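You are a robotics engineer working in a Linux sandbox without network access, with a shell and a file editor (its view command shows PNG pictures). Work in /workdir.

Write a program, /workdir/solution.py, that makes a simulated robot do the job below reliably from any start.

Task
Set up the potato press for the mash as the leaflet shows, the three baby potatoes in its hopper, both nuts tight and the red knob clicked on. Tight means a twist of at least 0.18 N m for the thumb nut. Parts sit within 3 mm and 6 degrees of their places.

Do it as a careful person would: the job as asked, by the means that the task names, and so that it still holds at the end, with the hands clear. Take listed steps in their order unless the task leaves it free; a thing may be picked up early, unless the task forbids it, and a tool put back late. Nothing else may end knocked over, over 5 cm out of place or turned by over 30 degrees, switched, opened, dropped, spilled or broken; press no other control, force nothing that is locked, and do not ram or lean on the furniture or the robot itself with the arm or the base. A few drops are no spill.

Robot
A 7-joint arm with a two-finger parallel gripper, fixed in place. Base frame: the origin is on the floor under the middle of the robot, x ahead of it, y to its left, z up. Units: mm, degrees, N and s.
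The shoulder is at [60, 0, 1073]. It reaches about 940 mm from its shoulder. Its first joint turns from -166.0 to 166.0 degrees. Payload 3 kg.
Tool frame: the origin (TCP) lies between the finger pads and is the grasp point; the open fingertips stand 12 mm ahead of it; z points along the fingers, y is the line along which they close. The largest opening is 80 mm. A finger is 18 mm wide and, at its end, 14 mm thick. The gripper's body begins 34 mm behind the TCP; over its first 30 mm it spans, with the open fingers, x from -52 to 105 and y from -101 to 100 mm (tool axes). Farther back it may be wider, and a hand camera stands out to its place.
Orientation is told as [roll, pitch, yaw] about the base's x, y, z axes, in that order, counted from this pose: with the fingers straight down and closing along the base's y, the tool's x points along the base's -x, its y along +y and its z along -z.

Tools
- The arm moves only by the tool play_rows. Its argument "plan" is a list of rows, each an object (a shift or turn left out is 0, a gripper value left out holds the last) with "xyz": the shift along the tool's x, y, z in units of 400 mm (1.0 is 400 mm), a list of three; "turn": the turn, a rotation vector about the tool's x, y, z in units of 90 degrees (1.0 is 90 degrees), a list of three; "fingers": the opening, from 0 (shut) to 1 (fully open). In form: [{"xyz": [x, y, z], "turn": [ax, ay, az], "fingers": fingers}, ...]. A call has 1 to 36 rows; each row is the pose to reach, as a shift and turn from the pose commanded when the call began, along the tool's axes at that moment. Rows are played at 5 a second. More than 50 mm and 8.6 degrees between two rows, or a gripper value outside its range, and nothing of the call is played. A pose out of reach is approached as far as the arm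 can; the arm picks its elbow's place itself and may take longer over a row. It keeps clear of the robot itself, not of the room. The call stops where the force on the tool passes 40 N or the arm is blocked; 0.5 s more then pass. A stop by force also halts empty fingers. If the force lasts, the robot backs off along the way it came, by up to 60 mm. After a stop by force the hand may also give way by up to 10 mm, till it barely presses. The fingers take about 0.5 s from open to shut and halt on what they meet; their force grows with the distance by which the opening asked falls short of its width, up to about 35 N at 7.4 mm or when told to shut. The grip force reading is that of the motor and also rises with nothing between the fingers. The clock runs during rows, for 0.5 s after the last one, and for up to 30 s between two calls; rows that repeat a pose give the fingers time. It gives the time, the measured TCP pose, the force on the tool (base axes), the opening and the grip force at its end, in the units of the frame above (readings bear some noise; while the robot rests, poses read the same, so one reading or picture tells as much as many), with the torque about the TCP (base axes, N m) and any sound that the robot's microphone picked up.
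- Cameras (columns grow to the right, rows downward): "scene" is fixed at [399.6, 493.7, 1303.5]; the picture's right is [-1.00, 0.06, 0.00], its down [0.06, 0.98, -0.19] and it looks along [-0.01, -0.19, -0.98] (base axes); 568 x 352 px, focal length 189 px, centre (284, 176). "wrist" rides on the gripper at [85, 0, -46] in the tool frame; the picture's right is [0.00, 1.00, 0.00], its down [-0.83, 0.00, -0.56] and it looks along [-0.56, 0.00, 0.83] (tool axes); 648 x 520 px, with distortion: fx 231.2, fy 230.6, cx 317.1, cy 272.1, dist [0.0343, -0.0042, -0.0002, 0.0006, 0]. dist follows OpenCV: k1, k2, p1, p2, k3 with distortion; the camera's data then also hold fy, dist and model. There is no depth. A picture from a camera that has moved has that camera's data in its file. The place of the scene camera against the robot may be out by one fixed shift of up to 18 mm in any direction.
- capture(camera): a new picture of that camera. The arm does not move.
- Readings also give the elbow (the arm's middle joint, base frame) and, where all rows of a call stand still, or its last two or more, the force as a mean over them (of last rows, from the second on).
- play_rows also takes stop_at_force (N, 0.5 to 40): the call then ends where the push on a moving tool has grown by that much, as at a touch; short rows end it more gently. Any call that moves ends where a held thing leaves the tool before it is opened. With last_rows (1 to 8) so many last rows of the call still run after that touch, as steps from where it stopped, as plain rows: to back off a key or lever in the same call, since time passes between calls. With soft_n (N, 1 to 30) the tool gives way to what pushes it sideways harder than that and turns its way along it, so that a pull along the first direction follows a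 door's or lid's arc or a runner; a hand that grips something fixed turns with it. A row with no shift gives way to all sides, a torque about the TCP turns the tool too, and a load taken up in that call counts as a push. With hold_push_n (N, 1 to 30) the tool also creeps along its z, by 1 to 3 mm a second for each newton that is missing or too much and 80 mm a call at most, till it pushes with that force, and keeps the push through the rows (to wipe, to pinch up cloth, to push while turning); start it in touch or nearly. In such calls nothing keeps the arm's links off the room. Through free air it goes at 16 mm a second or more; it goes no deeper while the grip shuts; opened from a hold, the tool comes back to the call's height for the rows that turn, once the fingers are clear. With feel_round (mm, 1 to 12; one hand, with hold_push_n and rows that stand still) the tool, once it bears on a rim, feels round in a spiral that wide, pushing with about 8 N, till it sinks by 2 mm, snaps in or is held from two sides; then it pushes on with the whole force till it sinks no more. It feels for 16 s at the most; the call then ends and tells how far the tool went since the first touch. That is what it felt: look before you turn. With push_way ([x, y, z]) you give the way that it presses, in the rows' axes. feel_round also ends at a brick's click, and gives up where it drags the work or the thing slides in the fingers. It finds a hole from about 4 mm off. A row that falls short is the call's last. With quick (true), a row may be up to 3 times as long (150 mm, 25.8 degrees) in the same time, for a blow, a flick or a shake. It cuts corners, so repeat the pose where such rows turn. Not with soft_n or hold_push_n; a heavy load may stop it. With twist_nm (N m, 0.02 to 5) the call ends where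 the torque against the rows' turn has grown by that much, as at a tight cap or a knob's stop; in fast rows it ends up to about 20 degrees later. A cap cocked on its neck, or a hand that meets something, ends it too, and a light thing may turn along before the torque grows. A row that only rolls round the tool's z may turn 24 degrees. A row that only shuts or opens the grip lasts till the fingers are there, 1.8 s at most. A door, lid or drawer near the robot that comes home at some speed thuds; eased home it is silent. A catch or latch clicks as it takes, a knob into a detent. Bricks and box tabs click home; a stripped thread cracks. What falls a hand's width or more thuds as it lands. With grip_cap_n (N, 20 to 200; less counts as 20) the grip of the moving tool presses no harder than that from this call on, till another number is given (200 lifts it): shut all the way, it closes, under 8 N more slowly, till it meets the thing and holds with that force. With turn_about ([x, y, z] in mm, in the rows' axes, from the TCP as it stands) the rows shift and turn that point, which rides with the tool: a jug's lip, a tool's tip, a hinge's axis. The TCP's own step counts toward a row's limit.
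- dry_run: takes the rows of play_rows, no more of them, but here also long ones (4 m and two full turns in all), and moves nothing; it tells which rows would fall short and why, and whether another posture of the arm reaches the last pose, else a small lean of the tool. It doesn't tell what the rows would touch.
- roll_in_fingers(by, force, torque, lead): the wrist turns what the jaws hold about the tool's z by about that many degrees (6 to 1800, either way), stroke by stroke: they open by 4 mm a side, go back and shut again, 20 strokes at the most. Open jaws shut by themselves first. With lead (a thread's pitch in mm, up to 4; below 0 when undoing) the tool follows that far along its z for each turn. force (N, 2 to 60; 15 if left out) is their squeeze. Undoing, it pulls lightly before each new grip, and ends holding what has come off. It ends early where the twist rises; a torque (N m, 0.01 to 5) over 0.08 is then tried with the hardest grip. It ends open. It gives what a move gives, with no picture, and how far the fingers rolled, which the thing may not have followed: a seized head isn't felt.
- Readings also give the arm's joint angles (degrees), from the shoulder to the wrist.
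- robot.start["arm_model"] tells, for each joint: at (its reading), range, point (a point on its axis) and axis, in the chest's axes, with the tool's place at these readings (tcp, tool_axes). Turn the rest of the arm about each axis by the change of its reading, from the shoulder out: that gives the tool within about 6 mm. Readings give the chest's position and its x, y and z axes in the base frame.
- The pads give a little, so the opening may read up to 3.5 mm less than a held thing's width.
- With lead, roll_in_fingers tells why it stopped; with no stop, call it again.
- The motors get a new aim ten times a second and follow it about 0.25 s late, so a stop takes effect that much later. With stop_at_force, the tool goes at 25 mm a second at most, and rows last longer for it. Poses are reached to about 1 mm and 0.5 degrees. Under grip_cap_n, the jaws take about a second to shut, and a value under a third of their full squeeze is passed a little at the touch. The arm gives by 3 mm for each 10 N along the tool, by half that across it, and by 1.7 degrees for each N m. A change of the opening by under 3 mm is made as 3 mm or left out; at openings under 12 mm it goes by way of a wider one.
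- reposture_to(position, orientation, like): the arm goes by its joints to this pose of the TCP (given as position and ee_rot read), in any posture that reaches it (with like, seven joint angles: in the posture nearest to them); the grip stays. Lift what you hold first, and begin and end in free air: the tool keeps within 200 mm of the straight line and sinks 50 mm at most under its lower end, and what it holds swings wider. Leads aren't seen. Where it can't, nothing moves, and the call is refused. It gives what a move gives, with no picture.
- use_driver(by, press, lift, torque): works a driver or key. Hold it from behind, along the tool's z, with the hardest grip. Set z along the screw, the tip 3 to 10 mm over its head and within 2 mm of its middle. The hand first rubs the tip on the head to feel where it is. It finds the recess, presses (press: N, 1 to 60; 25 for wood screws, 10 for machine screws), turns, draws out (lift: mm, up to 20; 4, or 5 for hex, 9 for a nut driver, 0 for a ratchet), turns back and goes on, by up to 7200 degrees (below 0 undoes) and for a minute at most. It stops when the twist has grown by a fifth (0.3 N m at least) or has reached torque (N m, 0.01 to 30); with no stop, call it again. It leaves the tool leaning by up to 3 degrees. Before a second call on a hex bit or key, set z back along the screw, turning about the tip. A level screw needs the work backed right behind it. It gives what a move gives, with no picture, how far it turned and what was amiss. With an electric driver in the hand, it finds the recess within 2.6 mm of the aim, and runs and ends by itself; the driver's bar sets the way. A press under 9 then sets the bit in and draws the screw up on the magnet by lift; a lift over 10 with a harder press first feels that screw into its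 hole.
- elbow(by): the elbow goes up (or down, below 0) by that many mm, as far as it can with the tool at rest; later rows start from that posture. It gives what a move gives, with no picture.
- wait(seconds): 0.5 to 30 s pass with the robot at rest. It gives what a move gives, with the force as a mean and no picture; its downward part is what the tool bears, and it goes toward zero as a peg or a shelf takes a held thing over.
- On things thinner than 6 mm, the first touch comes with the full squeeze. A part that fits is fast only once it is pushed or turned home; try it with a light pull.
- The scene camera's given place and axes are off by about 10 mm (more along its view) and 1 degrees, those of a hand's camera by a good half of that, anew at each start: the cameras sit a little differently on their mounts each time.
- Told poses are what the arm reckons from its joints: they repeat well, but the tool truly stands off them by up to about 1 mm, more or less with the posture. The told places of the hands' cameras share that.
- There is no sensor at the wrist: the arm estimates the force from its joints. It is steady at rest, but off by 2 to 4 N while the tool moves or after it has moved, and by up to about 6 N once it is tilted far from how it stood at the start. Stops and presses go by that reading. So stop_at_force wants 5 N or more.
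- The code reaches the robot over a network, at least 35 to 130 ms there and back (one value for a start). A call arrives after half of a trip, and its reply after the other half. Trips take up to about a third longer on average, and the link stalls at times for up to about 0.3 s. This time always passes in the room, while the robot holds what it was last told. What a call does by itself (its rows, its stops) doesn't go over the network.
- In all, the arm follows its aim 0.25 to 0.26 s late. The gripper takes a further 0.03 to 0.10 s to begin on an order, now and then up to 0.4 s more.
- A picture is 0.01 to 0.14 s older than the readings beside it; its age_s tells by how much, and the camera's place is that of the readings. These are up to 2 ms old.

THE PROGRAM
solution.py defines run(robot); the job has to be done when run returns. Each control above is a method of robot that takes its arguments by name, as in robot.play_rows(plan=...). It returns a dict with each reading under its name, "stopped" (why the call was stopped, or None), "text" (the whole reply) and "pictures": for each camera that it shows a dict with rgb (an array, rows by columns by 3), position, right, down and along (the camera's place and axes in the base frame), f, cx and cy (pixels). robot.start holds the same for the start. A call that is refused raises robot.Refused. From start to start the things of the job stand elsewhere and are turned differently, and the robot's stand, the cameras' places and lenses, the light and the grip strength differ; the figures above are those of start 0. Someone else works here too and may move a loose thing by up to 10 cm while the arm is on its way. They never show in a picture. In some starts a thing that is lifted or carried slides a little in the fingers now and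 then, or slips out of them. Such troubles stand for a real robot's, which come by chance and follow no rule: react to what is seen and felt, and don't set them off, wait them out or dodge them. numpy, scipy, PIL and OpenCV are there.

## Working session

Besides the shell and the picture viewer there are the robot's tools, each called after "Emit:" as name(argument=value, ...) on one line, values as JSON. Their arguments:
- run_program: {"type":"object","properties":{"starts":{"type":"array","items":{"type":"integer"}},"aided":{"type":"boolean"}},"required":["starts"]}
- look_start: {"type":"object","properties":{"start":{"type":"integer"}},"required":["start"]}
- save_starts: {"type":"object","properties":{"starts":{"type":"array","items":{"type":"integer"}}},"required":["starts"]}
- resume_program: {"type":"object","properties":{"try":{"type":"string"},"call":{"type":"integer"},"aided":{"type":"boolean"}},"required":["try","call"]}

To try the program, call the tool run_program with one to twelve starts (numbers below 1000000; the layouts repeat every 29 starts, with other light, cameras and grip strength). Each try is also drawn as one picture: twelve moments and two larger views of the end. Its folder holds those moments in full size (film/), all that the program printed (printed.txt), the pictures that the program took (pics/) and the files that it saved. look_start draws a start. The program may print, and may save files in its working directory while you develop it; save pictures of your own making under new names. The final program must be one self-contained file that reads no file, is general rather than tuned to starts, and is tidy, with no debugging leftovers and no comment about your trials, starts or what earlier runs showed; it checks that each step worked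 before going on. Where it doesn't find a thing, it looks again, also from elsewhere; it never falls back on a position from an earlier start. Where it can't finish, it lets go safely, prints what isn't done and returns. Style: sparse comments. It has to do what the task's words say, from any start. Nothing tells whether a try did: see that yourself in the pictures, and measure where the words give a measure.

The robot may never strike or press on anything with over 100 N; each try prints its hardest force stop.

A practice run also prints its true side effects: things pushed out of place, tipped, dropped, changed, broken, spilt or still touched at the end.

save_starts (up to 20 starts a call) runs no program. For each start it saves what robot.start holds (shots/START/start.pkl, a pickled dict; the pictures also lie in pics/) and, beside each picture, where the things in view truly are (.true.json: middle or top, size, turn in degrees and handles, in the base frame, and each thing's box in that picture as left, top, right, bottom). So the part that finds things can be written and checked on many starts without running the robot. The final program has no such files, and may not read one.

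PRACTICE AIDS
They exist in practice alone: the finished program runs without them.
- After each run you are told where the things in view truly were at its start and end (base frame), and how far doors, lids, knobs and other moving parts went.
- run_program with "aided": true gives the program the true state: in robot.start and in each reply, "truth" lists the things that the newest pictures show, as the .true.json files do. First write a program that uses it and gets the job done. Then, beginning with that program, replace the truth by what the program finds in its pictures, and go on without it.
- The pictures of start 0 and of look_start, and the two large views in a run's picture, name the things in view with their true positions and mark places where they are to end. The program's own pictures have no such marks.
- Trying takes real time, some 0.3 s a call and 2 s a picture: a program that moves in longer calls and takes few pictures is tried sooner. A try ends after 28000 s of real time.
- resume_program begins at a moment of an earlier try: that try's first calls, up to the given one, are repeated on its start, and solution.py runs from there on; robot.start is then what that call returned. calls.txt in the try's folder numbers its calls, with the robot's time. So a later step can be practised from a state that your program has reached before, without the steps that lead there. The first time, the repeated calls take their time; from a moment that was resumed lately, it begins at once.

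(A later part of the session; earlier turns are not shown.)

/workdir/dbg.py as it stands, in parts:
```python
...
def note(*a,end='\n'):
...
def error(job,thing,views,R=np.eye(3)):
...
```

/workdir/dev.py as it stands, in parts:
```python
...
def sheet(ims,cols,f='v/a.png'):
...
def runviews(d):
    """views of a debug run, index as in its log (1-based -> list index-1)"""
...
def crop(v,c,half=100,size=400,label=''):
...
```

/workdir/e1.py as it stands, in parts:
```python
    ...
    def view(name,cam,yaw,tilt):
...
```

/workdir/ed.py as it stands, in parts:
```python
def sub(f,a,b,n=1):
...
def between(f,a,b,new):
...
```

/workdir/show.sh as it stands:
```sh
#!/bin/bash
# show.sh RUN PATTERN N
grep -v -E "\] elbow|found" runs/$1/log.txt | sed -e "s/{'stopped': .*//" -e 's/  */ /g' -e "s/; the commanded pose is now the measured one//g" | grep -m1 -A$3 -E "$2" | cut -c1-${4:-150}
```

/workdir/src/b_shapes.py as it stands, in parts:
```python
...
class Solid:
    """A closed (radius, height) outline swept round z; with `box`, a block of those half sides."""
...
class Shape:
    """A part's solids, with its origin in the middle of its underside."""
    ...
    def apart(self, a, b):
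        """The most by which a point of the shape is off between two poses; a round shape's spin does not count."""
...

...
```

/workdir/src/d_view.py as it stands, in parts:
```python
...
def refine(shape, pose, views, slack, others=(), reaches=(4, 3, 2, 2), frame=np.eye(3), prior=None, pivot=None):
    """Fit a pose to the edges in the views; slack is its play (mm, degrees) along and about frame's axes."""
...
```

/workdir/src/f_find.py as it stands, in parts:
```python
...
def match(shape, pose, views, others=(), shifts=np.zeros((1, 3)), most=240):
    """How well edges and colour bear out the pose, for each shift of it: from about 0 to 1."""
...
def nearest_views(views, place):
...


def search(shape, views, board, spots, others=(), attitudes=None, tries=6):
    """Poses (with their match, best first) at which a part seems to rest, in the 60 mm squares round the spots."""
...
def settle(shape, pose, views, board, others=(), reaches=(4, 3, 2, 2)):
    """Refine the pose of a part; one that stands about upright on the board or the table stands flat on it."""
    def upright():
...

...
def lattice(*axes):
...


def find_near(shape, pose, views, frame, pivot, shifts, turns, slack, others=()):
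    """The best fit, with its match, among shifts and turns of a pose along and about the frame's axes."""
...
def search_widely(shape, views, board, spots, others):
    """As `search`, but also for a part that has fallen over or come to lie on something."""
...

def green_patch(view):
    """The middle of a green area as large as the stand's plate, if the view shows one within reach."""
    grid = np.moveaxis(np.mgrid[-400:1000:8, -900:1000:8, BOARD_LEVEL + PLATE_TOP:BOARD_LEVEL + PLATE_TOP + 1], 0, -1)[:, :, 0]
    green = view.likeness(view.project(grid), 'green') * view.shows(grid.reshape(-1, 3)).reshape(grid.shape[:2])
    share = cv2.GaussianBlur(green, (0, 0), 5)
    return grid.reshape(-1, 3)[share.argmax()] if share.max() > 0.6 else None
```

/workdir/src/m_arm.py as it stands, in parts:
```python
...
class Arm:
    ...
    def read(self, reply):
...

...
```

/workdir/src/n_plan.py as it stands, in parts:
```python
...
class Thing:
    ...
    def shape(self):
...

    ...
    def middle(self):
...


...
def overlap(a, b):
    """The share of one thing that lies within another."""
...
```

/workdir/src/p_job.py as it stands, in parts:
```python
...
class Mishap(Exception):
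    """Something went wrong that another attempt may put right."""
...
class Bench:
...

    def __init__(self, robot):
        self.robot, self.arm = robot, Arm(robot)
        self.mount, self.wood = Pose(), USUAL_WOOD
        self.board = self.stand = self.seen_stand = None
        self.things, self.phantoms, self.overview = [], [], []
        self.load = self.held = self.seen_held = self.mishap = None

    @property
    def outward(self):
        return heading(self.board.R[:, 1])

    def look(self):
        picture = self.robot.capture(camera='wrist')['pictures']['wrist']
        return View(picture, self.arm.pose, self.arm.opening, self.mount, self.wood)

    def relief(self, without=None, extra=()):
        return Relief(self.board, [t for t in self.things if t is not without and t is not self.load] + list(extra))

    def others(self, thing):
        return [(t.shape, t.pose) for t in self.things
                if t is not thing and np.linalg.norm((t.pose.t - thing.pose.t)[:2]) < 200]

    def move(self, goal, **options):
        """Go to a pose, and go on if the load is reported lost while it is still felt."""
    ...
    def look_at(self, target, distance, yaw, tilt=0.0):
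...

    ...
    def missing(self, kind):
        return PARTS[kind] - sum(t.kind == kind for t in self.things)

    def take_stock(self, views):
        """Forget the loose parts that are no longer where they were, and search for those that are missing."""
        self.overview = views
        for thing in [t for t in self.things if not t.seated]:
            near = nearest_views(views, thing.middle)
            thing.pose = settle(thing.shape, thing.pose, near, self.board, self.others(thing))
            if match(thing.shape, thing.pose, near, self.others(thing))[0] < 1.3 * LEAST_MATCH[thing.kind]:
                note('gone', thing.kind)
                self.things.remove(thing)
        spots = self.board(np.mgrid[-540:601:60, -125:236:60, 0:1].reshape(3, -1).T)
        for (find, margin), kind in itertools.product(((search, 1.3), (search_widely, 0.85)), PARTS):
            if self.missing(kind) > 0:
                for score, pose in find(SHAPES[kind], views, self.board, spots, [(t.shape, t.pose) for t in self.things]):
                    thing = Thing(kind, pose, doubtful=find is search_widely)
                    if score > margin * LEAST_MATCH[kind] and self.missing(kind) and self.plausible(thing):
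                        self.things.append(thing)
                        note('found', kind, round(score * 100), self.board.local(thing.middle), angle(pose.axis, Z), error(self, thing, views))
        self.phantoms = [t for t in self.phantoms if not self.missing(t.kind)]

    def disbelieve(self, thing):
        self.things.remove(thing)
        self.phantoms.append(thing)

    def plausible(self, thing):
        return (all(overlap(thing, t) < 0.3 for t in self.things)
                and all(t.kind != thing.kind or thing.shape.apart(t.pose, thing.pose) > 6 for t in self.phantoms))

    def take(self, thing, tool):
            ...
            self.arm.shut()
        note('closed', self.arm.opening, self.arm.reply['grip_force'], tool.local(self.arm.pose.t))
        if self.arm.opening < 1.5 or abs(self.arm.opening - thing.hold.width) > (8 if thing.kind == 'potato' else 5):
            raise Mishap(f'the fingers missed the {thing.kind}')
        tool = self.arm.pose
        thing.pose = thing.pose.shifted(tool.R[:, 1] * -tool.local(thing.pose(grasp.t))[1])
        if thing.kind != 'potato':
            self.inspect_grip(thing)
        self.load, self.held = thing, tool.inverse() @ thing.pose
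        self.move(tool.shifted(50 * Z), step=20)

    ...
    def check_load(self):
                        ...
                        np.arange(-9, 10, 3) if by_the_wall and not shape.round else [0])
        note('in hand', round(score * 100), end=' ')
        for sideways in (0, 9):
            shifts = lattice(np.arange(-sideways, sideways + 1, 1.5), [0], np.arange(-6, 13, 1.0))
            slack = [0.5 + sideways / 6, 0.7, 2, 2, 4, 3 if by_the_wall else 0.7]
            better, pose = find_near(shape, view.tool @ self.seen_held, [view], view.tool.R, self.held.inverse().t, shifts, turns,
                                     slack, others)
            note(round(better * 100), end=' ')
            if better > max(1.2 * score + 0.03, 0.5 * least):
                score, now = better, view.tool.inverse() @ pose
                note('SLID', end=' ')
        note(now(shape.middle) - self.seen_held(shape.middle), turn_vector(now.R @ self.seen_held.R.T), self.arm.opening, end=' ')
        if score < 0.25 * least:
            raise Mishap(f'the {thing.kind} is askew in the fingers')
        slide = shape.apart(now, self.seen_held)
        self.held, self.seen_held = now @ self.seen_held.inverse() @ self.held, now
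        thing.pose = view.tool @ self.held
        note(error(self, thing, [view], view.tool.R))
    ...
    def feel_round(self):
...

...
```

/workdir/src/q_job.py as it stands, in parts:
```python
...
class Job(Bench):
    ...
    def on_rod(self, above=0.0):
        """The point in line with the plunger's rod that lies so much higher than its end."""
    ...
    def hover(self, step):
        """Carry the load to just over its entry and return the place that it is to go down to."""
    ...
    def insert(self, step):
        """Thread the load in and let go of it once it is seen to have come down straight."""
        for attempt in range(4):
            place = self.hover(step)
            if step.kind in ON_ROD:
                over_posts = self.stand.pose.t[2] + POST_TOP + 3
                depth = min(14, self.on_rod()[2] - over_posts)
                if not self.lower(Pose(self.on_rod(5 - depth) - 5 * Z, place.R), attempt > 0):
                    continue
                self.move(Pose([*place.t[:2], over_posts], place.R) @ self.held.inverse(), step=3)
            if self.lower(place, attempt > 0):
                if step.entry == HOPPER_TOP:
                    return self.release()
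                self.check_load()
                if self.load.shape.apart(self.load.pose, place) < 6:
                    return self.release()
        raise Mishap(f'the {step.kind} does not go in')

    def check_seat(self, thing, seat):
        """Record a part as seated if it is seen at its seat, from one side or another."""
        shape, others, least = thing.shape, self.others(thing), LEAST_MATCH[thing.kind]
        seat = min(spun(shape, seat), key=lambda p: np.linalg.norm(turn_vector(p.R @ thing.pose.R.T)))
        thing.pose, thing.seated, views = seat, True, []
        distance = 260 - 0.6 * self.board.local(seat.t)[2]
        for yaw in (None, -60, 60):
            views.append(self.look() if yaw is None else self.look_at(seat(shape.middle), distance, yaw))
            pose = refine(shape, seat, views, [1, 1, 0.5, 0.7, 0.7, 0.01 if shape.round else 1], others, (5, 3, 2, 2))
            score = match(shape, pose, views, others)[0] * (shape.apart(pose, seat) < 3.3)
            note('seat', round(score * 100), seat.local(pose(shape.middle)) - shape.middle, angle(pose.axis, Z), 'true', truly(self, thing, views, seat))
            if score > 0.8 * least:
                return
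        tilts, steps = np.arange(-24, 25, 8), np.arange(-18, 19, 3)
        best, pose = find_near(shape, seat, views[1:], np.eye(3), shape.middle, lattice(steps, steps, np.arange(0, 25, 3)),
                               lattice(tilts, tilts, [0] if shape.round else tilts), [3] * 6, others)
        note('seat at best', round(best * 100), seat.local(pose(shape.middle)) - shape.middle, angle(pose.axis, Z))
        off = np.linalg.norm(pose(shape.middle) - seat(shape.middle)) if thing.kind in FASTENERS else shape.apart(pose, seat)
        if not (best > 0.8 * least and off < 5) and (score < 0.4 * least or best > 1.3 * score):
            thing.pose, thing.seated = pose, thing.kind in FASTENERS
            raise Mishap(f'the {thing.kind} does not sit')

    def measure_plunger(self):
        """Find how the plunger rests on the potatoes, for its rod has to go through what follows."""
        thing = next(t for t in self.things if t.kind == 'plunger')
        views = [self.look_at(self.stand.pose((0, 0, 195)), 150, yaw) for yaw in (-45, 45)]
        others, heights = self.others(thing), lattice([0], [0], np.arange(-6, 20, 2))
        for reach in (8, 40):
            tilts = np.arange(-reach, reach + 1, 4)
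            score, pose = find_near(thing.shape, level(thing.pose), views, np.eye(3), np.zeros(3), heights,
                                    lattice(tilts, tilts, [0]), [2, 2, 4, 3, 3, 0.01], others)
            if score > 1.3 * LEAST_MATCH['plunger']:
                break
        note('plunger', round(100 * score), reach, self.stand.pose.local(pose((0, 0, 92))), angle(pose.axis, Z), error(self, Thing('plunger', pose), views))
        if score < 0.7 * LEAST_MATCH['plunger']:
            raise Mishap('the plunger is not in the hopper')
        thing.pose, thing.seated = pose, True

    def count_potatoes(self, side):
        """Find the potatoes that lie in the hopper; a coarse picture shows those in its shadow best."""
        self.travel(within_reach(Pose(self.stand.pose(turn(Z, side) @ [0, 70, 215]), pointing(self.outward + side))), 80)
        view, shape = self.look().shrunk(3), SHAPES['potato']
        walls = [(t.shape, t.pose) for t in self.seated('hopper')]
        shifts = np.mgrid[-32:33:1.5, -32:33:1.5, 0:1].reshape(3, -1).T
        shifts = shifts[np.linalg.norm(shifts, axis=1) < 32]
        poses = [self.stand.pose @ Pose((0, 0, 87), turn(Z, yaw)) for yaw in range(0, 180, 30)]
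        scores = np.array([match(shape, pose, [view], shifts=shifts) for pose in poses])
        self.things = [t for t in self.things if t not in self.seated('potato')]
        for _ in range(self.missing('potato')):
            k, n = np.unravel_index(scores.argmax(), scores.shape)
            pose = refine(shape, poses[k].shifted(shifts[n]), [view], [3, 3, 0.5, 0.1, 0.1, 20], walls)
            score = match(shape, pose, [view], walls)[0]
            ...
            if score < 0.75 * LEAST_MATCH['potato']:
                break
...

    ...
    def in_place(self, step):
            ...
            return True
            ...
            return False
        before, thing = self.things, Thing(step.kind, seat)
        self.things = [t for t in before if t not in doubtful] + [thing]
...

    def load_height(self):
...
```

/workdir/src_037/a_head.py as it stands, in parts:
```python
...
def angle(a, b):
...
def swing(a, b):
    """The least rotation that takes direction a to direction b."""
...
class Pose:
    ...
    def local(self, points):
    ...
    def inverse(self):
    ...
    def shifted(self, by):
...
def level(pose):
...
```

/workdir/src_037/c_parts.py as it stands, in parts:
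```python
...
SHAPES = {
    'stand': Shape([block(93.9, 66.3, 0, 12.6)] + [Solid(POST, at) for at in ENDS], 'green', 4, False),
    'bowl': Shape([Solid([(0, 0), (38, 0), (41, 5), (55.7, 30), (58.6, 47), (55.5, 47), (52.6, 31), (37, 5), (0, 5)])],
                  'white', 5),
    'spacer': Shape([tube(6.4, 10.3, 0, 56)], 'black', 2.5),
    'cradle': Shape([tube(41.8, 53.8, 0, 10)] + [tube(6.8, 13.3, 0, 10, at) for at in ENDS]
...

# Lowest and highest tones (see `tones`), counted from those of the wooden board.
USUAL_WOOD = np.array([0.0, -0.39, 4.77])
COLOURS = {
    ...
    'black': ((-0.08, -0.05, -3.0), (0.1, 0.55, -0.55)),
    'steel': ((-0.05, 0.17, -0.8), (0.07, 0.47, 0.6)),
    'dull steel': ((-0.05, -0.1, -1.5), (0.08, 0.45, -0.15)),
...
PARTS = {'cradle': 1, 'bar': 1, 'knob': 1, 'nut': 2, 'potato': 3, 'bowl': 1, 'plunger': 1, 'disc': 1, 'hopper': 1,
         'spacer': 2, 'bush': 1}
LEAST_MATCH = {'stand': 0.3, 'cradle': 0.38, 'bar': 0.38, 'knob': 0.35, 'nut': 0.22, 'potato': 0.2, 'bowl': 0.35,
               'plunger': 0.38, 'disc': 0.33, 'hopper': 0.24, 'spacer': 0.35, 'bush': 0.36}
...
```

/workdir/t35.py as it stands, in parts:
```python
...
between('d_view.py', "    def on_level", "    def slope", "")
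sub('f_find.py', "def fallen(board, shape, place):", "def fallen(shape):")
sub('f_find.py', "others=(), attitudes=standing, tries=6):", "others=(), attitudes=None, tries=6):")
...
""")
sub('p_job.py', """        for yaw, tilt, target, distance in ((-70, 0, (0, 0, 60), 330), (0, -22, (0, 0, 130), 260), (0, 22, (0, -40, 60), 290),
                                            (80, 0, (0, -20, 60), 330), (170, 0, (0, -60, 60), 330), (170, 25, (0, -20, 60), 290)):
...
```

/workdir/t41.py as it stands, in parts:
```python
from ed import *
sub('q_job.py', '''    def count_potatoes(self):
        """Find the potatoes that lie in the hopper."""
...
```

```bash
cd /workdir && grep -E "found disc" runs/039_start217/log.txt; ./show.sh 039_start217 "===== disc" 8 140; python3 - <<'EOF'
from ed import *
sub('c_parts.py', "(0.07, 0.47, 0.6)", "(0.07, 0.47, 1.1)")
between('p_job.py', "    def take_stock", "    def disbelieve", '''    def take_stock(self, views):
        """Forget the loose parts that are no longer where they were, and search for those that are missing."""
        self.overview, faint = views, []
        for thing in [t for t in self.things if not t.seated]:
            near, others = nearest_views(views, thing.middle), self.others(thing)
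            thing.pose = settle(thing.shape, thing.pose, near, self.board, others)
            score = match(thing.shape, thing.pose, near, others)[0]
            if score < 1.3 * LEAST_MATCH[thing.kind]:
                note('gone', thing.kind, round(100 * score))
                self.things.remove(thing)
                faint.append((score, thing))
        for kind in filter(self.missing, PARTS):
            self.admit(kind, search(SHAPES[kind], views, self.board, self.spots, self.others()), 1.3)
        for score, thing in faint:
            self.admit(thing.kind, [(score, thing.pose)], 0.85)
        for kind in filter(self.missing, PARTS):
            self.admit(kind, search_widely(SHAPES[kind], views, self.board, self.spots, self.others()), 0.85)
        self.phantoms = [t for t in self.phantoms if not self.missing(t.kind)]

    def admit(self, kind, finds, margin):
        for score, pose in finds:
            thing = Thing(kind, pose, doubtful=margin < 1)
            if score > margin * LEAST_MATCH[kind] and self.missing(kind) and self.plausible(thing):
                self.things.append(thing)
                note('found', kind, round(score * 100), margin, self.board.local(thing.middle), angle(pose.axis, Z), error(self, thing, self.overview))

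''')
sub('p_job.py', '''    def others(self, thing):
        return [(t.shape, t.pose) for t in self.things
                if t is not thing and np.linalg.norm((t.pose.t - thing.pose.t)[:2]) < 200]
''', '''    def others(self, thing=None):
        """Shapes and poses of the things round this one, or of all."""
        return [(t.shape, t.pose) for t in self.things
                if t is not thing and (thing is None or np.linalg.norm((t.pose.t - thing.pose.t)[:2]) < 200)]
''')
sub('p_job.py', '''    def look(self):''', '''    @property
    def spots(self):
        return self.board(np.mgrid[-540:601:60, -125:236:60, 0:1].reshape(3, -1).T)

    def look(self):''')
sub('p_job.py', "return PARTS[kind] - sum(t.kind == kind for t in self.things)", "return max(PARTS[kind] - sum(t.kind == kind for t in self.things), 0)")
sub('p_job.py', '''        return (all(overlap(thing, t) < 0.3 for t in self.things)
''', '''        alike = [t for t in self.things if t.shape.colour == thing.shape.colour and thing.doubtful]
        return (all(overlap(thing, t) < 0.3 for t in self.things)
                and all(np.linalg.norm((t.middle - thing.middle)[:2]) > 15 for t in alike)
''')
sub('p_job.py', "        self.load, self.held = thing, tool.inverse() @ thing.pose\n", "        self.load, self.held, thing.doubtful = thing, tool.inverse() @ thing.pose, False\n")
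sub('q_job.py', "        if not (best > 0.8 * least and off < 5) and (score < 0.4 * least or best > 1.3 * score):\n",
 "        faintly = not thing.doubtful and score > 0.4 * least and best < 1.3 * score\n        if not (faintly or (best > 0.8 * least and off < 5)):\n")
sub('q_job.py', "        if score < 0.7 * LEAST_MATCH['plunger']:", "        if score < (1.15 if thing.doubtful else 0.7) * LEAST_MATCH['plunger']:")
sub('q_job.py', "thing.pose, thing.seated = pose, True\n", "thing.pose, thing.seated, thing.doubtful = pose, True, False\n")
sub('q_job.py', "before, thing = self.things, Thing(step.kind, seat)", "before, thing = self.things, Thing(step.kind, seat, doubtful=True)")
EOF
./mk.sh; python3 -c "import solution"; ./lg.sh 039 120 6 | grep -v "^##.*215" | cut -c1-130 | head -70
```

```text
[13] found disc 42 [361.9   7.2   9.7] 171.2 ERR [-601.4  476.2    2.5] t0
[52] found disc 36 [-399.   -80.5   12.5] 0.0 ERR [-1.4  0.1 -0.4] t0
[44] ===== disc t 252.9
[45] seat 10 [-0.9 -0.4 -0.2] 0.4 true [-400.3 -81.9 -84.2] t0
[46] seat 9 [-1. -0.6 -0.3] 0.4 true [-400.3 -81.9 -84.2] t0
[47] seat 7 [-0.9 -0.6 -0.4] 0.4 true [-400.3 -81.9 -84.2] t0
[47] seat at best 8 [ 0.3 -16.1 -4.8] 21.3
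[47] MISHAP there is no way to move the disc at [ 29.2 -16.7 223.7] 
[47] ===== disc t 260.3
[53] seat 0 [-0. 0. -0.] 0.0 true [-400.3 -81.9 -84.2] t0
[54] seat 7 [-0.8 -0.9 -0.3] 0.4 true [-400.3 -81.9 -84.2] t0
## runs/039_start200 607 1269.0 s play_rows 
[51] false alarm 31.1 2.5
[61] parking potato [-200. -60. -0.1] 0.0 lean 20.1
[63] false alarm 33.9 1.9
[78] MISHAP the bush is not there at [ 255.1 -100.3 88.9] 
[105] MISHAP the knob does not click at [ 1.6 -14.9 207.1] 
[105] parking knob [-180. -20. 0.5] 0.0 lean 35.3
## runs/039_start212 545 1260.0 s play_rows 
[16] in hand 36 [16] 70 [16] SLID [16] 71 [16] [2.2 0.8 0.2] [0.1 0.1 2.4] 3.0 [16] ERR [-0.2 -0.4 0.1] t1
[42] in hand 16 [42] 16 [42] 25 [42] SLID [42] [ 1.2 0.4 -6. ] [-1.5 18.9 0. ] 4.2 [42] ERR [-1. -0.2 5.9] t0
[45] MISHAP the hopper does not go in at [ 1.3 41.1 140.2] 
[45] parking hopper [-300. 40. 0.] 0.0 lean 18.1
[46] in hand 11 [46] 16 [46] 18 [46] SLID [46] [-2.3 -0.4 12.6] [ 2.3 -18.3 0.1] 4.2 [46] ERR [-1. 0.2 -7.2] t24
## runs/039_start213 472 1058.9 s play_rows 
## runs/039_start214 497 1092.7 s play_rows 
[79] parking nut [340. -60. -0.] 0.0 lean 19.8
[37] in hand 6 [37] 50 [37] SLID [37] 55 [37] [ 0.3 -0.5 -1.9] [-0.7 8.7 -1.4] 13.7 [37] ERR [ 0.5 -0. 0.2] t9
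[39] in hand 7 [39] 62 [39] SLID [39] 65 [39] [-4.6 0.9 2.9] [-3.1 15.6 -8.8] 14.1 [39] ERR [ 3.8 -0.9 -5.9] t11
[39] MISHAP the cradle is held the wrong way at [-13.9 -44.4 199. ] 
[39] parking cradle [-319.5 -0.7 12.7] 10.0 lean 19.8
[40] in hand 2 [40] 35 [40] SLID [40] 44 [40] [ 3.8 -0.6 -4. ] [ 2.8 -6.1 5.8] 13.7 [40] ERR [ 0.7 0. -0.7] t4
[45] gone cradle
## runs/039_start216 498 1073.6 s play_rows 
[16] in hand 43 [16] 63 [16] SLID [16] 63 [16] [-0.1 0.3 1.4] [-2.1 0.2 -0.2] 4.0 [16] ERR [ 0.5 -0.3 -0.4] t3
[79] parking nut [340. -60. -0.] 0.0 lean 5.2
## runs/039_start217 507 1130.0 s play_rows 
[36] in hand 16 [36] 29 [36] SLID [36] 27 [36] [ 0.4 -0.2 0.5] [-0.3 1.4 0.1] 13.6 [36] ERR [-0.5 0.7 -0.2] t1
[47] MISHAP there is no way to move the disc at [ 29.2 -16.7 223.7] 
## runs/039_start218 510 1096.4 s play_rows 
[16] in hand 50 [16] 64 [16] SLID [16] 64 [16] [1.2 0.9 0.5] [-1.2 -0.2 1.4] 4.7 [16] ERR [-0. -1.2 0.6] t1
[80] parking nut [300. 20. -0.] 0.0 lean 10.2
## runs/039_start219 471 1110.8 s play_rows 
[16] in hand 51 [16] 66 [16] SLID [16] 66 [16] [-0.2 0.2 1.2] [-0.1 0.1 -0.3] 5.1 [16] ERR [ 0.5 -0.2 0. ] t0
## runs/039_start220 596 1271.2 s play_rows 
[16] in hand 10 [16] 66 [16] SLID [16] 67 [16] [0.5 0.4 7.3] [-0.4 2.1 -0.6] 3.1 [16] ERR [-0.6 -1.3 0.1] t2
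[17] in hand 7 [17] 68 [17] SLID [17] 68 [17] [0.9 0.8 7.7] [-1.7 1.3 0.1] 2.8 [17] ERR [-0.8 -0.8 0. ] t2
[36] MISHAP stopped in row 4: the held thing left the tool; the commanded pose is now the measured one at [215.4 26.6 62
[43] MISHAP the hand met something on its way to the cradle at [232. 27.2 17.6] 
[88] in hand 27 [88] 58 [88] SLID [88] 58 [88] [ 1.6 0.4 -0.9] [0.5 7.3 0. ] 28.5 [88] ERR [-1.6 -1.1 0.3] t7
[89] MISHAP the bush does not go in at [-10.9 -1.3 221.1] 
## runs/039_start221 508 1116.1 s play_rows 
[37] in hand 39 [37] 67 [37] SLID [37] 67 [37] [-0.2 0.1 -0.7] [ 1.1 -0.5 -0.1] 13.5 [37] ERR [ 0.6 -0.7 -0.3] t1
[38] in hand 41 [38] 59 [38] SLID [38] 60 [38] [0.5 0.2 0.2] [-1. 0.8 0.5] 13.5 [38] ERR [ 0.3 -0.3 0.6] t2
[41] MISHAP the hopper is not there at [-163.1 101.9 131.9] 
[61] false alarm 33.0 2.2
## runs/039_start222 500 1086.0 s play_rows 
[16] in hand 39 [16] 63 [16] SLID [16] 61 [16] [-2. 0.9 0.6] [-0.5 -0.5 -2. ] 3.5 [16] ERR [-0. -0.4 0.2] t1
[44] MISHAP the fingers missed the disc at [-359.8 -80.2 25.3] 
[49] gone disc
```

```bash
cd /workdir && ./show.sh 039_start200 "===== knob" 16 170; echo; ./show.sh 039_start212 "===== hopper" 14 170; echo; ./show.sh 039_start222 "===== disc" 5 150; grep -E "found disc" runs/039_start222/log.txt; echo; ./show.sh 039_start220 "===== bush" 18 150
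```

```text
[100] ===== knob t 1130.0
[102] plunger 39 40 [ 0.2 -14.4 204.9] 7.3 ERR [ 8.8 -0.3 3.6] t3
[102] pick [365.1 111.7 13.2] lean 35.0 cost 2.5
[103] relook 74 [0.5 0. 0. ] ERR [-1. -0.2 -0.3] t0
[103] closed 41.2 39.0 [-0.4 -0.3 -0.2]
[104] gripped 54 15 ERR [-1. 0.1 -0.3] t0
[105] in hand 87 [105] 87 [105] 86 [105] [-0.6 0.7 -0.8] [-0.2 -0.3 -0.1] 41.2 [105] ERR [ 0. -0.2 0.5] t0
[105] knob touch 209.3
[105] knob 10 207.9 41.2 [-1.2 -1.3 8.8] None
[105] knob 15 207.4 41.2 [-2. -1.6 14. ] None
[105] knob 20 186.3 40.9 [-5.6 -3.7 9.5] None
[105] knob 25 170.5 40.9 [-17.2 -6.5 16.2] None
[105] knob 30 170.0 40.9 [-21.7 -7.1 28.8] None
[105] knob 40 192.5 40.9 [-0.2 -0.7 -2.7] None
[105] knob 50 191.1 40.9 [-1.8 -2.8 0.1] None
[105] MISHAP the knob does not click at [ 1.6 -14.9 207.1] 
[105] ===== knob t 1190.6

[37] ===== hopper t 242.4
[38] follow 45 [ 0.3 0.3 -0. ] -0.5 ERR [-0.1 0.7 -0.7] t0
[38] pick [-195.2 70.6 37.1] lean 0.0 cost 0.0
[39] relook 59 [ 0.1 -0.7 0. ] ERR [ 0.5 0.5 -0.5] t0
[39] closed 4.2 43.7 [-0.1 -0.1 0.8]
[40] gripped 51 ERR [ 0.2 0.2 -0.5] t0
[41] in hand 18 [41] 18 [41] 21 [41] [ 0.2 -0.4 0.4] [ 0.4 -0.1 -0.1] 4.2 [41] ERR [-0.2 -0.5 0. ] t0
[41] down 0.1 
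[42] in hand 16 [42] 16 [42] 25 [42] SLID [42] [ 1.2 0.4 -6. ] [-1.5 18.9 0. ] 4.2 [42] ERR [-1. -0.2 5.9] t0
[43] in hand 21 [43] 15 [43] 20 [43] [-0.4 -0.1 -0. ] [ 0.1 -0.2 0.1] 4.2 [43] ERR [-1.1 -0.7 6.3] t19
[43] down 9.9 stopped in row 5: the force on the tool 
[43] down 9.7 stopped in row 3: the force on the tool 
[43] felt [-2.4 -2.9 -1.9] 
[43] down 8.1 stopped in row 3: the force on the tool 
[44] in hand 18 [44] 16 [44] 15 [44] [-0.1 0. -0. ] [-0. -0.3 0. ] 4.2 [44] ERR [-1.4 -0.8 6.9] t19

[43] ===== disc t 268.8
[43] pick [-360. -79.7 12.5] lean 0.0 cost 0.6
[44] relook 65 [-0.4 -0.2 0.1] ERR [ 0.2 0.5 -0.8] t0
[44] closed 0.0 27.6 [ 0.3 0. -0.2]
[44] MISHAP the fingers missed the disc at [-359.8 -80.2 25.3] 
[44] ===== disc t 283.1
[13] found disc 51 [-360.   -79.7   12.5] 0.0 ERR [-0.2  0.2 -0.7] t0
[49] found disc 70 [-273.4  -43.2   12.5] 0.0 ERR [ 0.7  0.6 -0.7] t0

[83] ===== bush t 603.3
[83] pick [254.8 -99.9 9.3] lean 0.0 cost 0.5
[84] relook 81 [-0.2 -0.1 0.2] ERR [ 0.4 0. -0.8] t0
[84] closed 28.8 34.3 [-0. -0.6 0.1]
[85] gripped 70 18 ERR [ 0.6 0.1 -0.8] t0
[86] in hand 57 [86] 57 [86] 57 [86] [-0.4 0.2 -0.1] [-0.1 0.1 0. ] 28.5 [86] ERR [-0.6 -0.9 0.5] t0
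[86] down 6.7 stopped in row 7: the force on the tool 
[86] down 6.1 stopped in row 4: the force on the tool 
[87] in hand 57 [87] 57 [87] 57 [87] [-0.2 0. 0.2] [0. 0.2 0. ] 28.5 [87] ERR [-0.5 -1.4 -0.3] t1
[87] down 6.1 stopped in row 8: the force on the tool 
[87] down 5.9 stopped in row 5: the force on the tool 
[87] felt [-0.3 -0.3 -1. ] 
[87] down 3.4 
[88] in hand 27 [88] 58 [88] SLID [88] 58 [88] [ 1.6 0.4 -0.9] [0.5 7.3 0. ] 28.5 [88] ERR [-1.6 -1.1 0.3] t7
[88] down 7.0 stopped in row 7: the force on the tool 
[88] down 6.5 stopped in row 5: the force on the tool 
[88] felt [ 0.2 1.3 -0.5] 
[88] down 5.5 stopped in row 4: the force on the tool 
[89] in hand 38 [89] 38 [89] 42 [89] [-0.4 -0.2 -0.4] [-0. 0.2 0. ] 28.5 [89] ERR [-0.4 -1.6 0.5] t3
```

```bash
cd /workdir && grep -h -E "\] plunger" runs/039_start220/log.txt runs/039_start200/log.txt | sed 's/  */ /g'; echo; ./show.sh 039_start220 "MISHAP the bush" 14 130; echo; grep -h -A1 "knob touch" runs/03[59]_*/log.txt | grep touch | awk '{printf "%s ", $4}'; echo; cat > t44.py <<'EOF'
import glob,re,numpy as np
for f in sorted(glob.glob('runs/03[0-9]_*/log.txt')):
    kind=None
    for l in open(f):
        m=re.search(r'===== (?:clear )?(\w+)',l)
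        if m: kind=m[1]
        if 'SLID' in l:
            sc=[int(x) for x in re.findall(r'(?:hand|\]) (\d+) (?=\[)',l)][:3]
            m=re.search(r'ERR \[(.*?)\] t(\d+)',l); e=np.linalg.norm([float(x) for x in m[1].split()]) if m else -1
            if (e>3 or kind=='hopper') and '039_start215' not in f: print(f[5:17],l[:5],kind,sc,round(e,1))
EOF
python3 t44.py; cat > t45.py <<'EOF'
exec(open('dev.py').read())
V=runviews('runs/039_start200'); ims=[]
for i in (101,102):
    v=V[i]; ims.append(crop(v,v.things[0].pose((0,0,185)),90,480))
V=runviews('runs/039_start212'); v=V[42]; ims.append(cv2.resize(v.rgb[...,::-1],(598,480))[:,59:539])
sheet(ims,3)
EOF
python3 t45.py
```

```text
[75] plunger 61 8 [ 0.3 1.7 208.3] 1.0 ERR [0.5 0.4 1.3] t1
[83] plunger 34 40 [-12.4 -4.5 207. ] 7.5 ERR [ 8.1 -1.9 2.3] t1
[98] plunger 45 40 [ 3.1 2.6 207.3] 1.1 ERR [ 0.5 -0.3 2.4] t1
[115] plunger 56 8 [ 0.7 1.1 207.8] 0.6 ERR [0.1 0.4 1.9] t1
[69] plunger 62 8 [ -2. 3. 209.1] 3.2 ERR [ 0. 0.3 -0.3] t3
[77] plunger 46 40 [ -2.2 3.2 208.1] 2.9 ERR [-0.2 0.2 0.7] t3
[85] plunger 48 40 [ -2.2 3.3 208.1] 3.0 ERR [-0.3 0.1 0.7] t3
[102] plunger 39 40 [ 0.2 -14.4 204.9] 7.3 ERR [ 8.8 -0.3 3.6] t3
[114] plunger 49 40 [ 0.4 2.7 208.3] 3.4 ERR [0.3 0. 0.5] t3

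[89] MISHAP the bush does not go in at [-10.9 -1.3 221.1] 
[89] ===== bush t 720.7
[89] parking bush [-200. -0. -0.] 0.0 lean 7.8
[90] in hand 9 [90] 22 [90] SLID [90] 21 [90] [ 1.7 -0.9 1.7] [0.2 7.6 0. ] 28.2 [90] ERR [-1. 0.1 1.1] t6
[90] down 0.4 
[98] plunger 45 40 [ 3.1 2.6 207.3] 1.1 ERR [ 0.5 -0.3 2.4] t1
[98] pick [-200.9 0.7 9.2] lean 0.0 cost 0.5
[99] relook 60 [-0.1 -0.2 0.3] ERR [ 0.1 0.6 -0.8] t0
[99] closed 28.8 33.8 [-0.6 -0.7 0.1]
[100] gripped 23 6 ERR [0.6 1. 0.2] t0
[101] in hand 65 [101] 67 [101] 67 [101] [-0.1 -0.7 0.1] [ 0.4 -0.2 -0. ] 28.8 [101] ERR [-0.3 -1. 0.3] t0
[101] down -0.1 
[101] down 0.1 
[102] in hand 56 [102] 56 [102] 56 [102] [-0.2 0.2 -0.1] [-0.1 0.1 0. ] 28.8 [102] ERR [-0.9 -0.6 0.7] t1
[103] seat 76 [ 0.9 -0. 0.1] 0.1 true [ 1.6 0.2 -0.2] t1

201.6 200.4 200.3 201.2 200.6 200.9 200.7 200.8 200.7 200.6 200.2 209.3 200.0 201.2 201.1 201.0 201.1 201.1 200.6 206.0 201.5 200.8 201.1 
031_start19/ [22]  TOPPLE [54, 54, 69] 4.2
031_start22/ [22]  TOPPLE [24, 32, 42] 6.1
031_start23/ [54]  TOPPLE [41, 53, 65] 6.4
032_start136 [80]  nut [30, 36, 47] 3.3
032_start136 [96]  nut [29, 37, 43] 8.2
032_start139 [85]  knob [12, 38, 39] 5.1
032_start139 [145] knob [25, 47, 67] 7.6
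039_start200 [106] knob [44, 51, 66] 8.3
039_start212 [42]  hopper [16, 16, 25] 6.0
039_start212 [46]  hopper [11, 16, 18] 7.3
```

View /workdir/v/a.png

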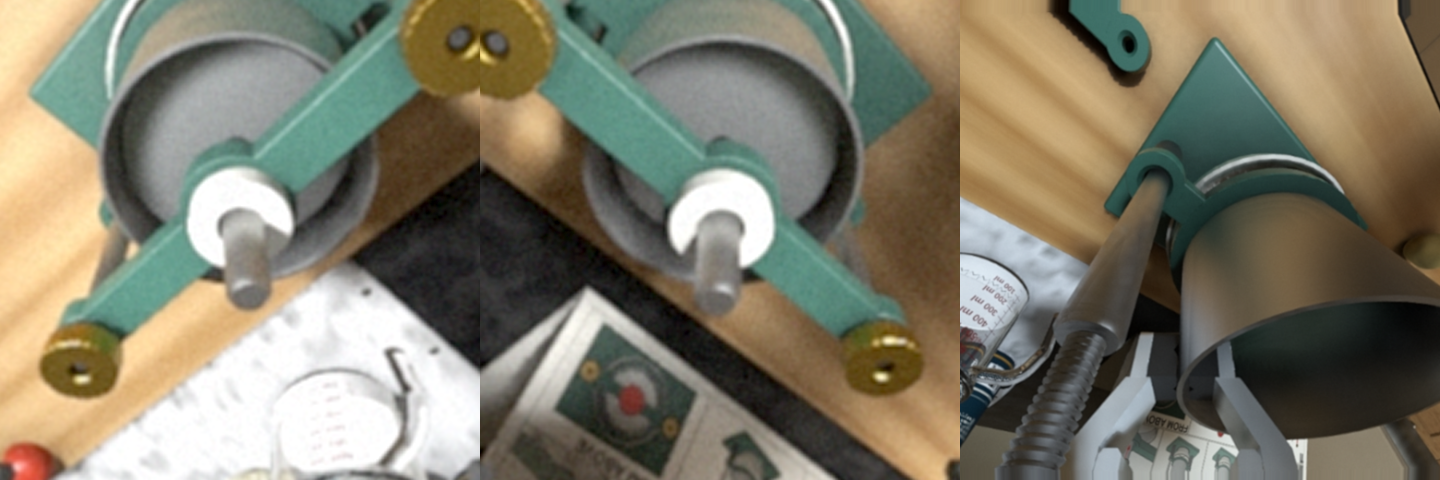

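```bash
cd /workdir && cat > t46.py <<'EOF'
exec(open('dev.py').read())
import re
from multiprocessing import Pool
ROD=Shape([Solid([(0,40),(6, 40), (6, 90.4), (4.3, 92.1), (0, 92.1)])],'steel',1.5)
def job(d):
    V=runviews(d); out=[]
    for i in [int(m[1]) for m in re.finditer(r'\[(\d+)\] plunger \d',open(d+'/log.txt').read())]:
        views=[V[i-1],V[i]]; v=views[1]; th=[t for t in v.things if t.kind=='plunger'][0]; stand=v.things[0]
        tr=[t for w in views for t in w.truth if t['name']=='plunger']
        if not tr: continue
        tr=tr[0]; stage='knob' if any(t.kind=='bush' and t.seated for t in v.things) else 'bar' if any(t.kind=='bar' and t.seated for t in v.things) else 'free'
        others=[(t.shape,t.pose) for t in v.things if t is not th and np.linalg.norm((t.pose.t-th.pose.t)[:2])<200]
        r=[d[5:],i,stage,round(tr['tilt'])]
        start=Pose([*stand.pose.t[:2],th.pose.t[2]],level(th.pose).R)
        for reach,st in ((8,level(th.pose)),(8,start)):
            tilts=np.arange(-reach,reach+1,4)
            s,p=find_near(th.shape,st,views,np.eye(3),np.zeros(3),lattice([0],[0],np.arange(-6,20,2)),lattice(tilts,tilts,[0]),[2,2,4,3,3,0.01],others)
            r.append((round(100*s),round(np.linalg.norm((tr['centre']-p(th.shape.middle))[:2]),1)))
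        steps=np.arange(-8,9,2.)
        s,q=find_near(ROD,start,views,np.eye(3),92*Z,lattice(steps,steps,np.arange(-6,9,2)),np.zeros((1,3)),[3,3,3,2,2,0.01],others)
        r.append((round(100*s),round(np.linalg.norm(q(92*Z)-p(92*Z)),1),stand.pose.local(q(92*Z)).round(1).tolist()))
        out.append(r)
    return out
ds=[d for d in sorted(glob.glob('runs/039_*')+glob.glob('runs/035_*')) if os.path.exists(d+'/meta.pkl') and '215' not in d]
with Pool(2) as p: R=sum(p.map(job,ds),[])
pickle.dump(R,open('pl.pkl','wb'))
print(len(R))
for r in R:
    if r[4][1]>1.5 or r[5][1]>1.5 or r[5][0]<47 or r[6][1]>2.5: print(r)
print(sorted(r[6][0] for r in R)[:10])
EOF
export OMP_NUM_THREADS=1 OPENBLAS_NUM_THREADS=1; time python3 t46.py | sed 's/np.float64//g'
```

```text
69
['035_start121', 58, 'free', 0, (60, (1.9)), (60, (1.9)), (39, (2.0), [-0.8, 0.2, 208.9])]
['035_start121', 66, 'bar', 0, (60, (2.2)), (57, (2.2)), (43, (1.7), [-0.5, 0.8, 209.0])]
['035_start121', 87, 'knob', 0, (57, (1.7)), (58, (1.7)), (57, (0.5), [-0.6, 0.4, 208.9])]
['039_start200', 77, 'bar', 3, (46, (0.3)), (45, (0.3)), (31, (1.3), [-2.2, 3.1, 209.2])]
['039_start200', 114, 'knob', 3, (49, (0.3)), (43, (8.5)), (45, (16.4), [0.4, 2.4, 208.9])]
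['039_start219', 69, 'bar', 0, (46, (0.3)), (45, (0.3)), (41, (0.8), [0.1, 0.1, 209.3])]
['039_start220', 83, 'bar', 1, (48, (1.1)), (35, (10.3)), (38, (17.6), [0.5, 1.6, 209.3])]
['039_start220', 98, 'bar', 1, (45, (0.6)), (45, (0.5)), (39, (1.5), [3.1, 2.5, 208.6])]
[31, 31, 35, 35, 37, 37, 37, 37, 37, 38]
real	1m8.626s
user	2m7.037s
sys	0m0.698s
```

```bash
cd /workdir && python3 - <<'EOF'
from ed import *
between('q_job.py', "    def measure_plunger", "    def count_potatoes", '''    def measure_plunger(self):
        """Find how the plunger rests on the potatoes, for its rod has to go through what follows."""
        thing = next(t for t in self.things if t.kind == 'plunger')
        views = [self.look_at(self.stand.pose((0, 0, 195)), 150, yaw) for yaw in (-45, 45)]
        score, pose = find_plunger(Pose([*self.stand.pose.t[:2], thing.pose.t[2]]), views, self.others(thing))
        note('plunger', round(100 * score), self.stand.pose.local(pose((0, 0, 92))), angle(pose.axis, Z), error(self, Thing('plunger', pose), views))
        if score < (1.15 if thing.doubtful else 0.7) * LEAST_MATCH['plunger']:
            raise Mishap('the plunger is not in the hopper')
        thing.pose, thing.seated, thing.doubtful = pose, True, False

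''')
sub('f_find.py', "def green_patch", '''def find_plunger(upright, views, others):
    """The plunger's match and pose in the hopper: from its rod's end if that is near the middle, else from all its tilts."""
    shape, heights, steps, tilts = SHAPES['plunger'], np.arange(-6, 20, 2), np.arange(-8, 9, 2), np.arange(-40, 41, 4)
    end = Z * shape.height
    _, rod = find_near(ROD, upright, views, np.eye(3), end, lattice(steps, steps, heights), np.zeros((1, 3)),
                       [3, 3, 3, 2, 2, 0.01], others)
    lean = swing(Z, np.r_[(rod(end) - upright.t)[:2], shape.height])
    pose = refine(shape, Pose(rod(end) - lean @ end, lean), views, [0.3, 0.3, 0.5, 1, 1, 0.01], others, pivot=end)
    score = match(shape, pose, views, others)[0]
    if score < 1.3 * LEAST_MATCH['plunger']:
        better, leaning = find_near(shape, upright, views, np.eye(3), np.zeros(3), lattice([0], [0], heights),
                                    lattice(tilts, tilts, [0]), [2, 2, 4, 3, 3, 0.01], others)
        if better > 1.15 * score:
            return better, leaning
    return score, pose


def green_patch''')
sub('c_parts.py', "\n# Lowest and highest tones", "ROD = Shape([Solid([(0, 40), (6, 40), (6, 90.4), (4.3, 92.1), (0, 92.1)])], 'steel', 1.5)\n\n# Lowest and highest tones")
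EOF
cat > t47.py <<'EOF'
exec(open('dev.py').read())
import re
from multiprocessing import Pool
def job(d):
    V=runviews(d); out=[]
    for m in re.finditer(r'\[(\d+)\] plunger (\d+)',open(d+'/log.txt').read()):
        i=int(m[1]); views=[V[i-1],V[i]]; v=views[1]; th=[t for t in v.things if t.kind=='plunger'][0]; stand=v.things[0]
        tr=[t for w in views for t in w.truth if t['name']=='plunger']
        if not tr: continue
        tr=tr[0]
        others=[(t.shape,t.pose) for t in v.things if t is not th and np.linalg.norm((t.pose.t-th.pose.t)[:2])<200]
        s,p=find_plunger(Pose([*stand.pose.t[:2],th.pose.t[2]]),views,others)
        out.append((d[5:],i,int(m[2]),round(100*s),round(tr['tilt']),round(angle(p.axis,Z)),round(float(np.linalg.norm((tr['centre']-p(th.shape.middle))[:2])),1),round(float((tr['centre']-p(th.shape.middle))[2]),1)))
    return out
ds=[d for d in sorted(glob.glob('runs/039_*')+glob.glob('runs/035_*')+glob.glob('runs/03[23]_start139')+glob.glob('runs/032_start11*')) if os.path.exists(d+'/meta.pkl') and '215' not in d]
with Pool(2) as p: R=sum(p.map(job,ds),[])
print(len(R),np.mean([r[6] for r in R]))
for r in R:
    if r[6]>1.5 or r[3]<47 or abs(r[4]-r[5])>1 or r[4]>4: print(r)
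EOF
export OMP_NUM_THREADS=1 OPENBLAS_NUM_THREADS=1; time python3 t47.py
```

```text
76 0.868421052631579
('032_start119', 54, 58, 58, 0, 0, 1.6, 0.2)
('032_start139', 53, 30, 64, 37, 38, 1.6, -1.2)
('033_start139', 2, 64, 66, 37, 38, 1.9, -1.3)
('033_start139', 10, 49, 37, 6, 5, 1.3, 8.9)
('035_start121', 58, 60, 57, 0, 0, 1.9, 1.5)
('035_start121', 66, 60, 52, 0, 0, 2.3, 1.1)
('035_start121', 87, 57, 53, 0, 0, 1.9, 1.1)
('035_start154', 67, 53, 46, 0, 0, 0.7, 0.4)
('035_start156', 88, 57, 52, 0, 1, 2.1, -1.0)
('035_start157', 67, 48, 46, 0, 0, 0.7, 0.4)
('035_start157', 88, 52, 46, 0, 0, 0.6, -0.0)
('035_start158', 67, 53, 44, 1, 1, 1.2, 1.6)
('039_start200', 77, 46, 43, 3, 3, 0.3, -0.1)
('039_start200', 85, 48, 42, 3, 3, 0.2, -0.3)
('039_start200', 102, 39, 43, 3, 1, 0.9, -0.3)
('039_start200', 114, 49, 47, 3, 1, 1.0, -0.1)
('039_start212', 83, 47, 43, 0, 0, 0.4, -0.1)
('039_start217', 78, 54, 46, 0, 0, 0.7, 0.9)
('039_start219', 69, 46, 43, 0, 0, 0.2, 0.8)
('039_start220', 98, 45, 44, 1, 2, 0.8, 1.1)
real	1m59.941s
user	3m27.268s
sys	0m0.658s
```

```bash
cd /workdir && python3 - <<'EOF'
from ed import *
between('f_find.py', "def find_plunger", "def green_patch", '''def find_plunger(start, middle, views, others):
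    """The plunger's match and pose in the hopper: the best fit from its rod alone, from small tilts and from large ones."""
    shape, heights, steps = SHAPES['plunger'], np.arange(-6, 20, 2), np.arange(-8, 9, 2)
    upright, end, slack = Pose([*middle[:2], start.t[2]]), Z * shape.height, [2, 2, 4, 3, 3, 0.01]
    _, rod = find_near(ROD, upright, views, np.eye(3), end, lattice(steps, steps, heights), np.zeros((1, 3)), slack, others)
    lean = swing(Z, np.r_[(rod(end) - middle)[:2], shape.height])
    pose = refine(shape, Pose(rod(end) - lean @ end, lean), views, slack, others)
    score = match(shape, pose, views, others)[0]
    for reach in (8, 40):
        if score < 1.4 * LEAST_MATCH['plunger']:
            tilts = np.arange(-reach, reach + 1, 4)
            better, other = find_near(shape, level(start), views, np.eye(3), np.zeros(3), lattice([0], [0], heights),
                                      lattice(tilts, tilts, [0]), slack, others)
            if better > 1.08 * score:
                score, pose = better, other
    return score, pose


''')
sub('q_job.py', "find_plunger(Pose([*self.stand.pose.t[:2], thing.pose.t[2]]), views, self.others(thing))", "find_plunger(thing.pose, self.stand.pose.t, views, self.others(thing))")
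EOF
sed -i 's/find_plunger(Pose(\[\*stand.pose.t\[:2\],th.pose.t\[2\]\]),views,others)/find_plunger(th.pose,stand.pose.t,views,others)/' t47.py; export OMP_NUM_THREADS=1 OPENBLAS_NUM_THREADS=1; time python3 t47.py
```

```text
76 0.8578947368421053
('032_start119', 54, 58, 58, 0, 0, 1.7, 1.0)
('032_start139', 53, 30, 63, 37, 38, 1.7, -1.2)
('033_start139', 2, 64, 65, 37, 38, 1.9, -1.2)
('033_start139', 10, 49, 49, 6, 6, 1.2, 2.6)
('035_start121', 58, 60, 60, 0, 0, 1.9, 2.9)
('035_start121', 66, 60, 60, 0, 0, 2.2, 3.0)
('035_start121', 87, 57, 53, 0, 0, 1.8, 1.2)
('035_start157', 67, 48, 46, 0, 0, 0.6, 1.3)
('039_start200', 77, 46, 43, 3, 3, 0.3, 0.7)
('039_start200', 114, 49, 47, 3, 1, 1.1, -0.3)
('039_start212', 83, 47, 46, 0, 0, 0.3, 1.2)
('039_start219', 69, 46, 43, 0, 0, 0.4, 1.5)
('039_start220', 98, 45, 45, 1, 1, 0.5, 2.3)
real	3m34.564s
user	6m6.637s
sys	0m0.923s
```

```bash
cd /workdir && grep -h -B7 -A7 "knob touch 206" runs/03[59]_*/log.txt | grep -E "plunger|knob" | sed 's/  */ /g' | cut -c1-130; echo; grep -h -B7 -A7 "knob touch" runs/039_start21[34]/log.txt | grep -E "plunger|knob" | sed 's/  */ /g' | cut -c1-130; cat > t48.py <<'EOF'
import glob,re,numpy as np,collections
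S=collections.defaultdict(list); L=collections.defaultdict(list)
for f in sorted(glob.glob('runs/03[0259]_*/log.txt')):
    kind=None; prev=''
    for l in open(f):
        m=re.search(r'===== (?:clear )?(\w+)',l)
        if m: kind=m[1]
        if 'in hand' in l:
            sc=[int(x) for x in re.findall(r'(?:hand|\]) (\d+) (?=\[)',l)][:3]
            m=re.search(r'ERR \[(.*?)\] t(\d+)',l); e=np.linalg.norm([float(x) for x in m[1].split()]) if m else -1
            if 0<=e<3: (L if 'SLID' in l else S)[kind].append(max(sc) if 'SLID' in l else sc[0])
for k in S: print(k,len(S[k]),np.percentile(S[k],[0,5,25,50]).round(),'true slides',sorted(L[k])[:6])
EOF
python3 t48.py
```

```text
[86] plunger 50 8 [ 0.2 -0. 208.2] 0.2 ERR [-0.1 -0.1 1.9] t0
[89] knob touch 206.0
[89] knob 10 199.8 41.0 [-2.3 1.9 7. ] None
[89] knob 15 199.3 41.0 [-2.1 1.8 14. ] None
[89] knob 20 199.0 41.0 [-1.6 1.2 19. ] None
[89] knob 25 199.2 snap 41.0 [-2.4 1.7 24.2] None

[85] plunger 54 8 [ -0.8 1. 206.7] 0.1 ERR [ 0.6 -0.8 2.9] t0
[88] knob touch 201.1
[88] knob 10 200.2 41.0 [-1.3 -0.3 8.4] None
[88] knob 15 199.8 41.0 [-1.8 -0.5 13.9] None
[88] knob 20 199.4 41.0 [-1.8 -0.4 19.1] None
[88] knob 25 199.6 snap 41.0 [-3.3 -2.2 24.6] None
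[85] ===== knob t 1046.4
[87] plunger 57 8 [ -0.4 -0.4 207.6] 0.3 ERR [0.7 0.2 1.5] t0
[90] knob touch 201.0
[90] knob 10 199.5 41.0 [0.8 0.6 8.1] None
[90] knob 15 199.1 41.0 [ 0. 0.1 13.8] None
[90] knob 20 199.3 snap 41.0 [-0.8 -1.3 19.4] None
bowl 84 [24. 39. 51. 60.] true slides [41, 49, 54, 54, 58, 60]
spacer 191 [32. 46. 56. 61.] true slides []
cradle 96 [13. 28. 38. 51.] true slides [29, 44, 55, 58, 60, 61]
hopper 95 [17. 22. 28. 34.] true slides []
disc 46 [54. 56. 61. 64.] true slides []
plunger 47 [58. 66. 72. 75.] true slides []
bar 107 [15. 22. 43. 50.] true slides []
bush 95 [21. 37. 49. 57.] true slides [22, 58, 59, 71]
nut 106 [26. 30. 39. 46.] true slides []
knob 56 [62. 64. 73. 76.] true slides [79, 83]
```

```bash
cd /workdir && python3 - <<'EOF'
from ed import *
sub('p_job.py', "            if better > max(1.2 * score + 0.03, 0.5 * least):\n", "            if better > max(1.2 * score + 0.03 + shape.apart(pose, view.tool @ now) / 200, 0.5 * least):\n")
sub('q_job.py', '''        place = self.hover(step)
        self.arm.move(place.shifted(-20 * Z) @ self.held.inverse(), stop_at_force=5, step=1)
        touch = self.arm.pose
        note('knob touch', self.load_height())
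        for force in (10, 15, 20, 25, 30, 40, 50):
''', '''        place, rod_end = self.hover(step), self.stand.pose.local(self.on_rod())[2]
        self.arm.move(place.shifted(-20 * Z) @ self.held.inverse(), stop_at_force=5, step=1)
        note('knob touch', self.load_height())
        if self.load_height() > rod_end - 3:
            self.feel_round()
        touch = self.arm.pose
        for force in (10, 15, 20, 25, 30, 40, 50):
            if not 2 < rod_end - self.load_height() < 18:
                raise Mishap('the knob is not on the rod')
''')
EOF
./mk.sh; python3 -c "import solution"; rm -rf src_040; cp -r src src_040
```

```text
(no output)
```

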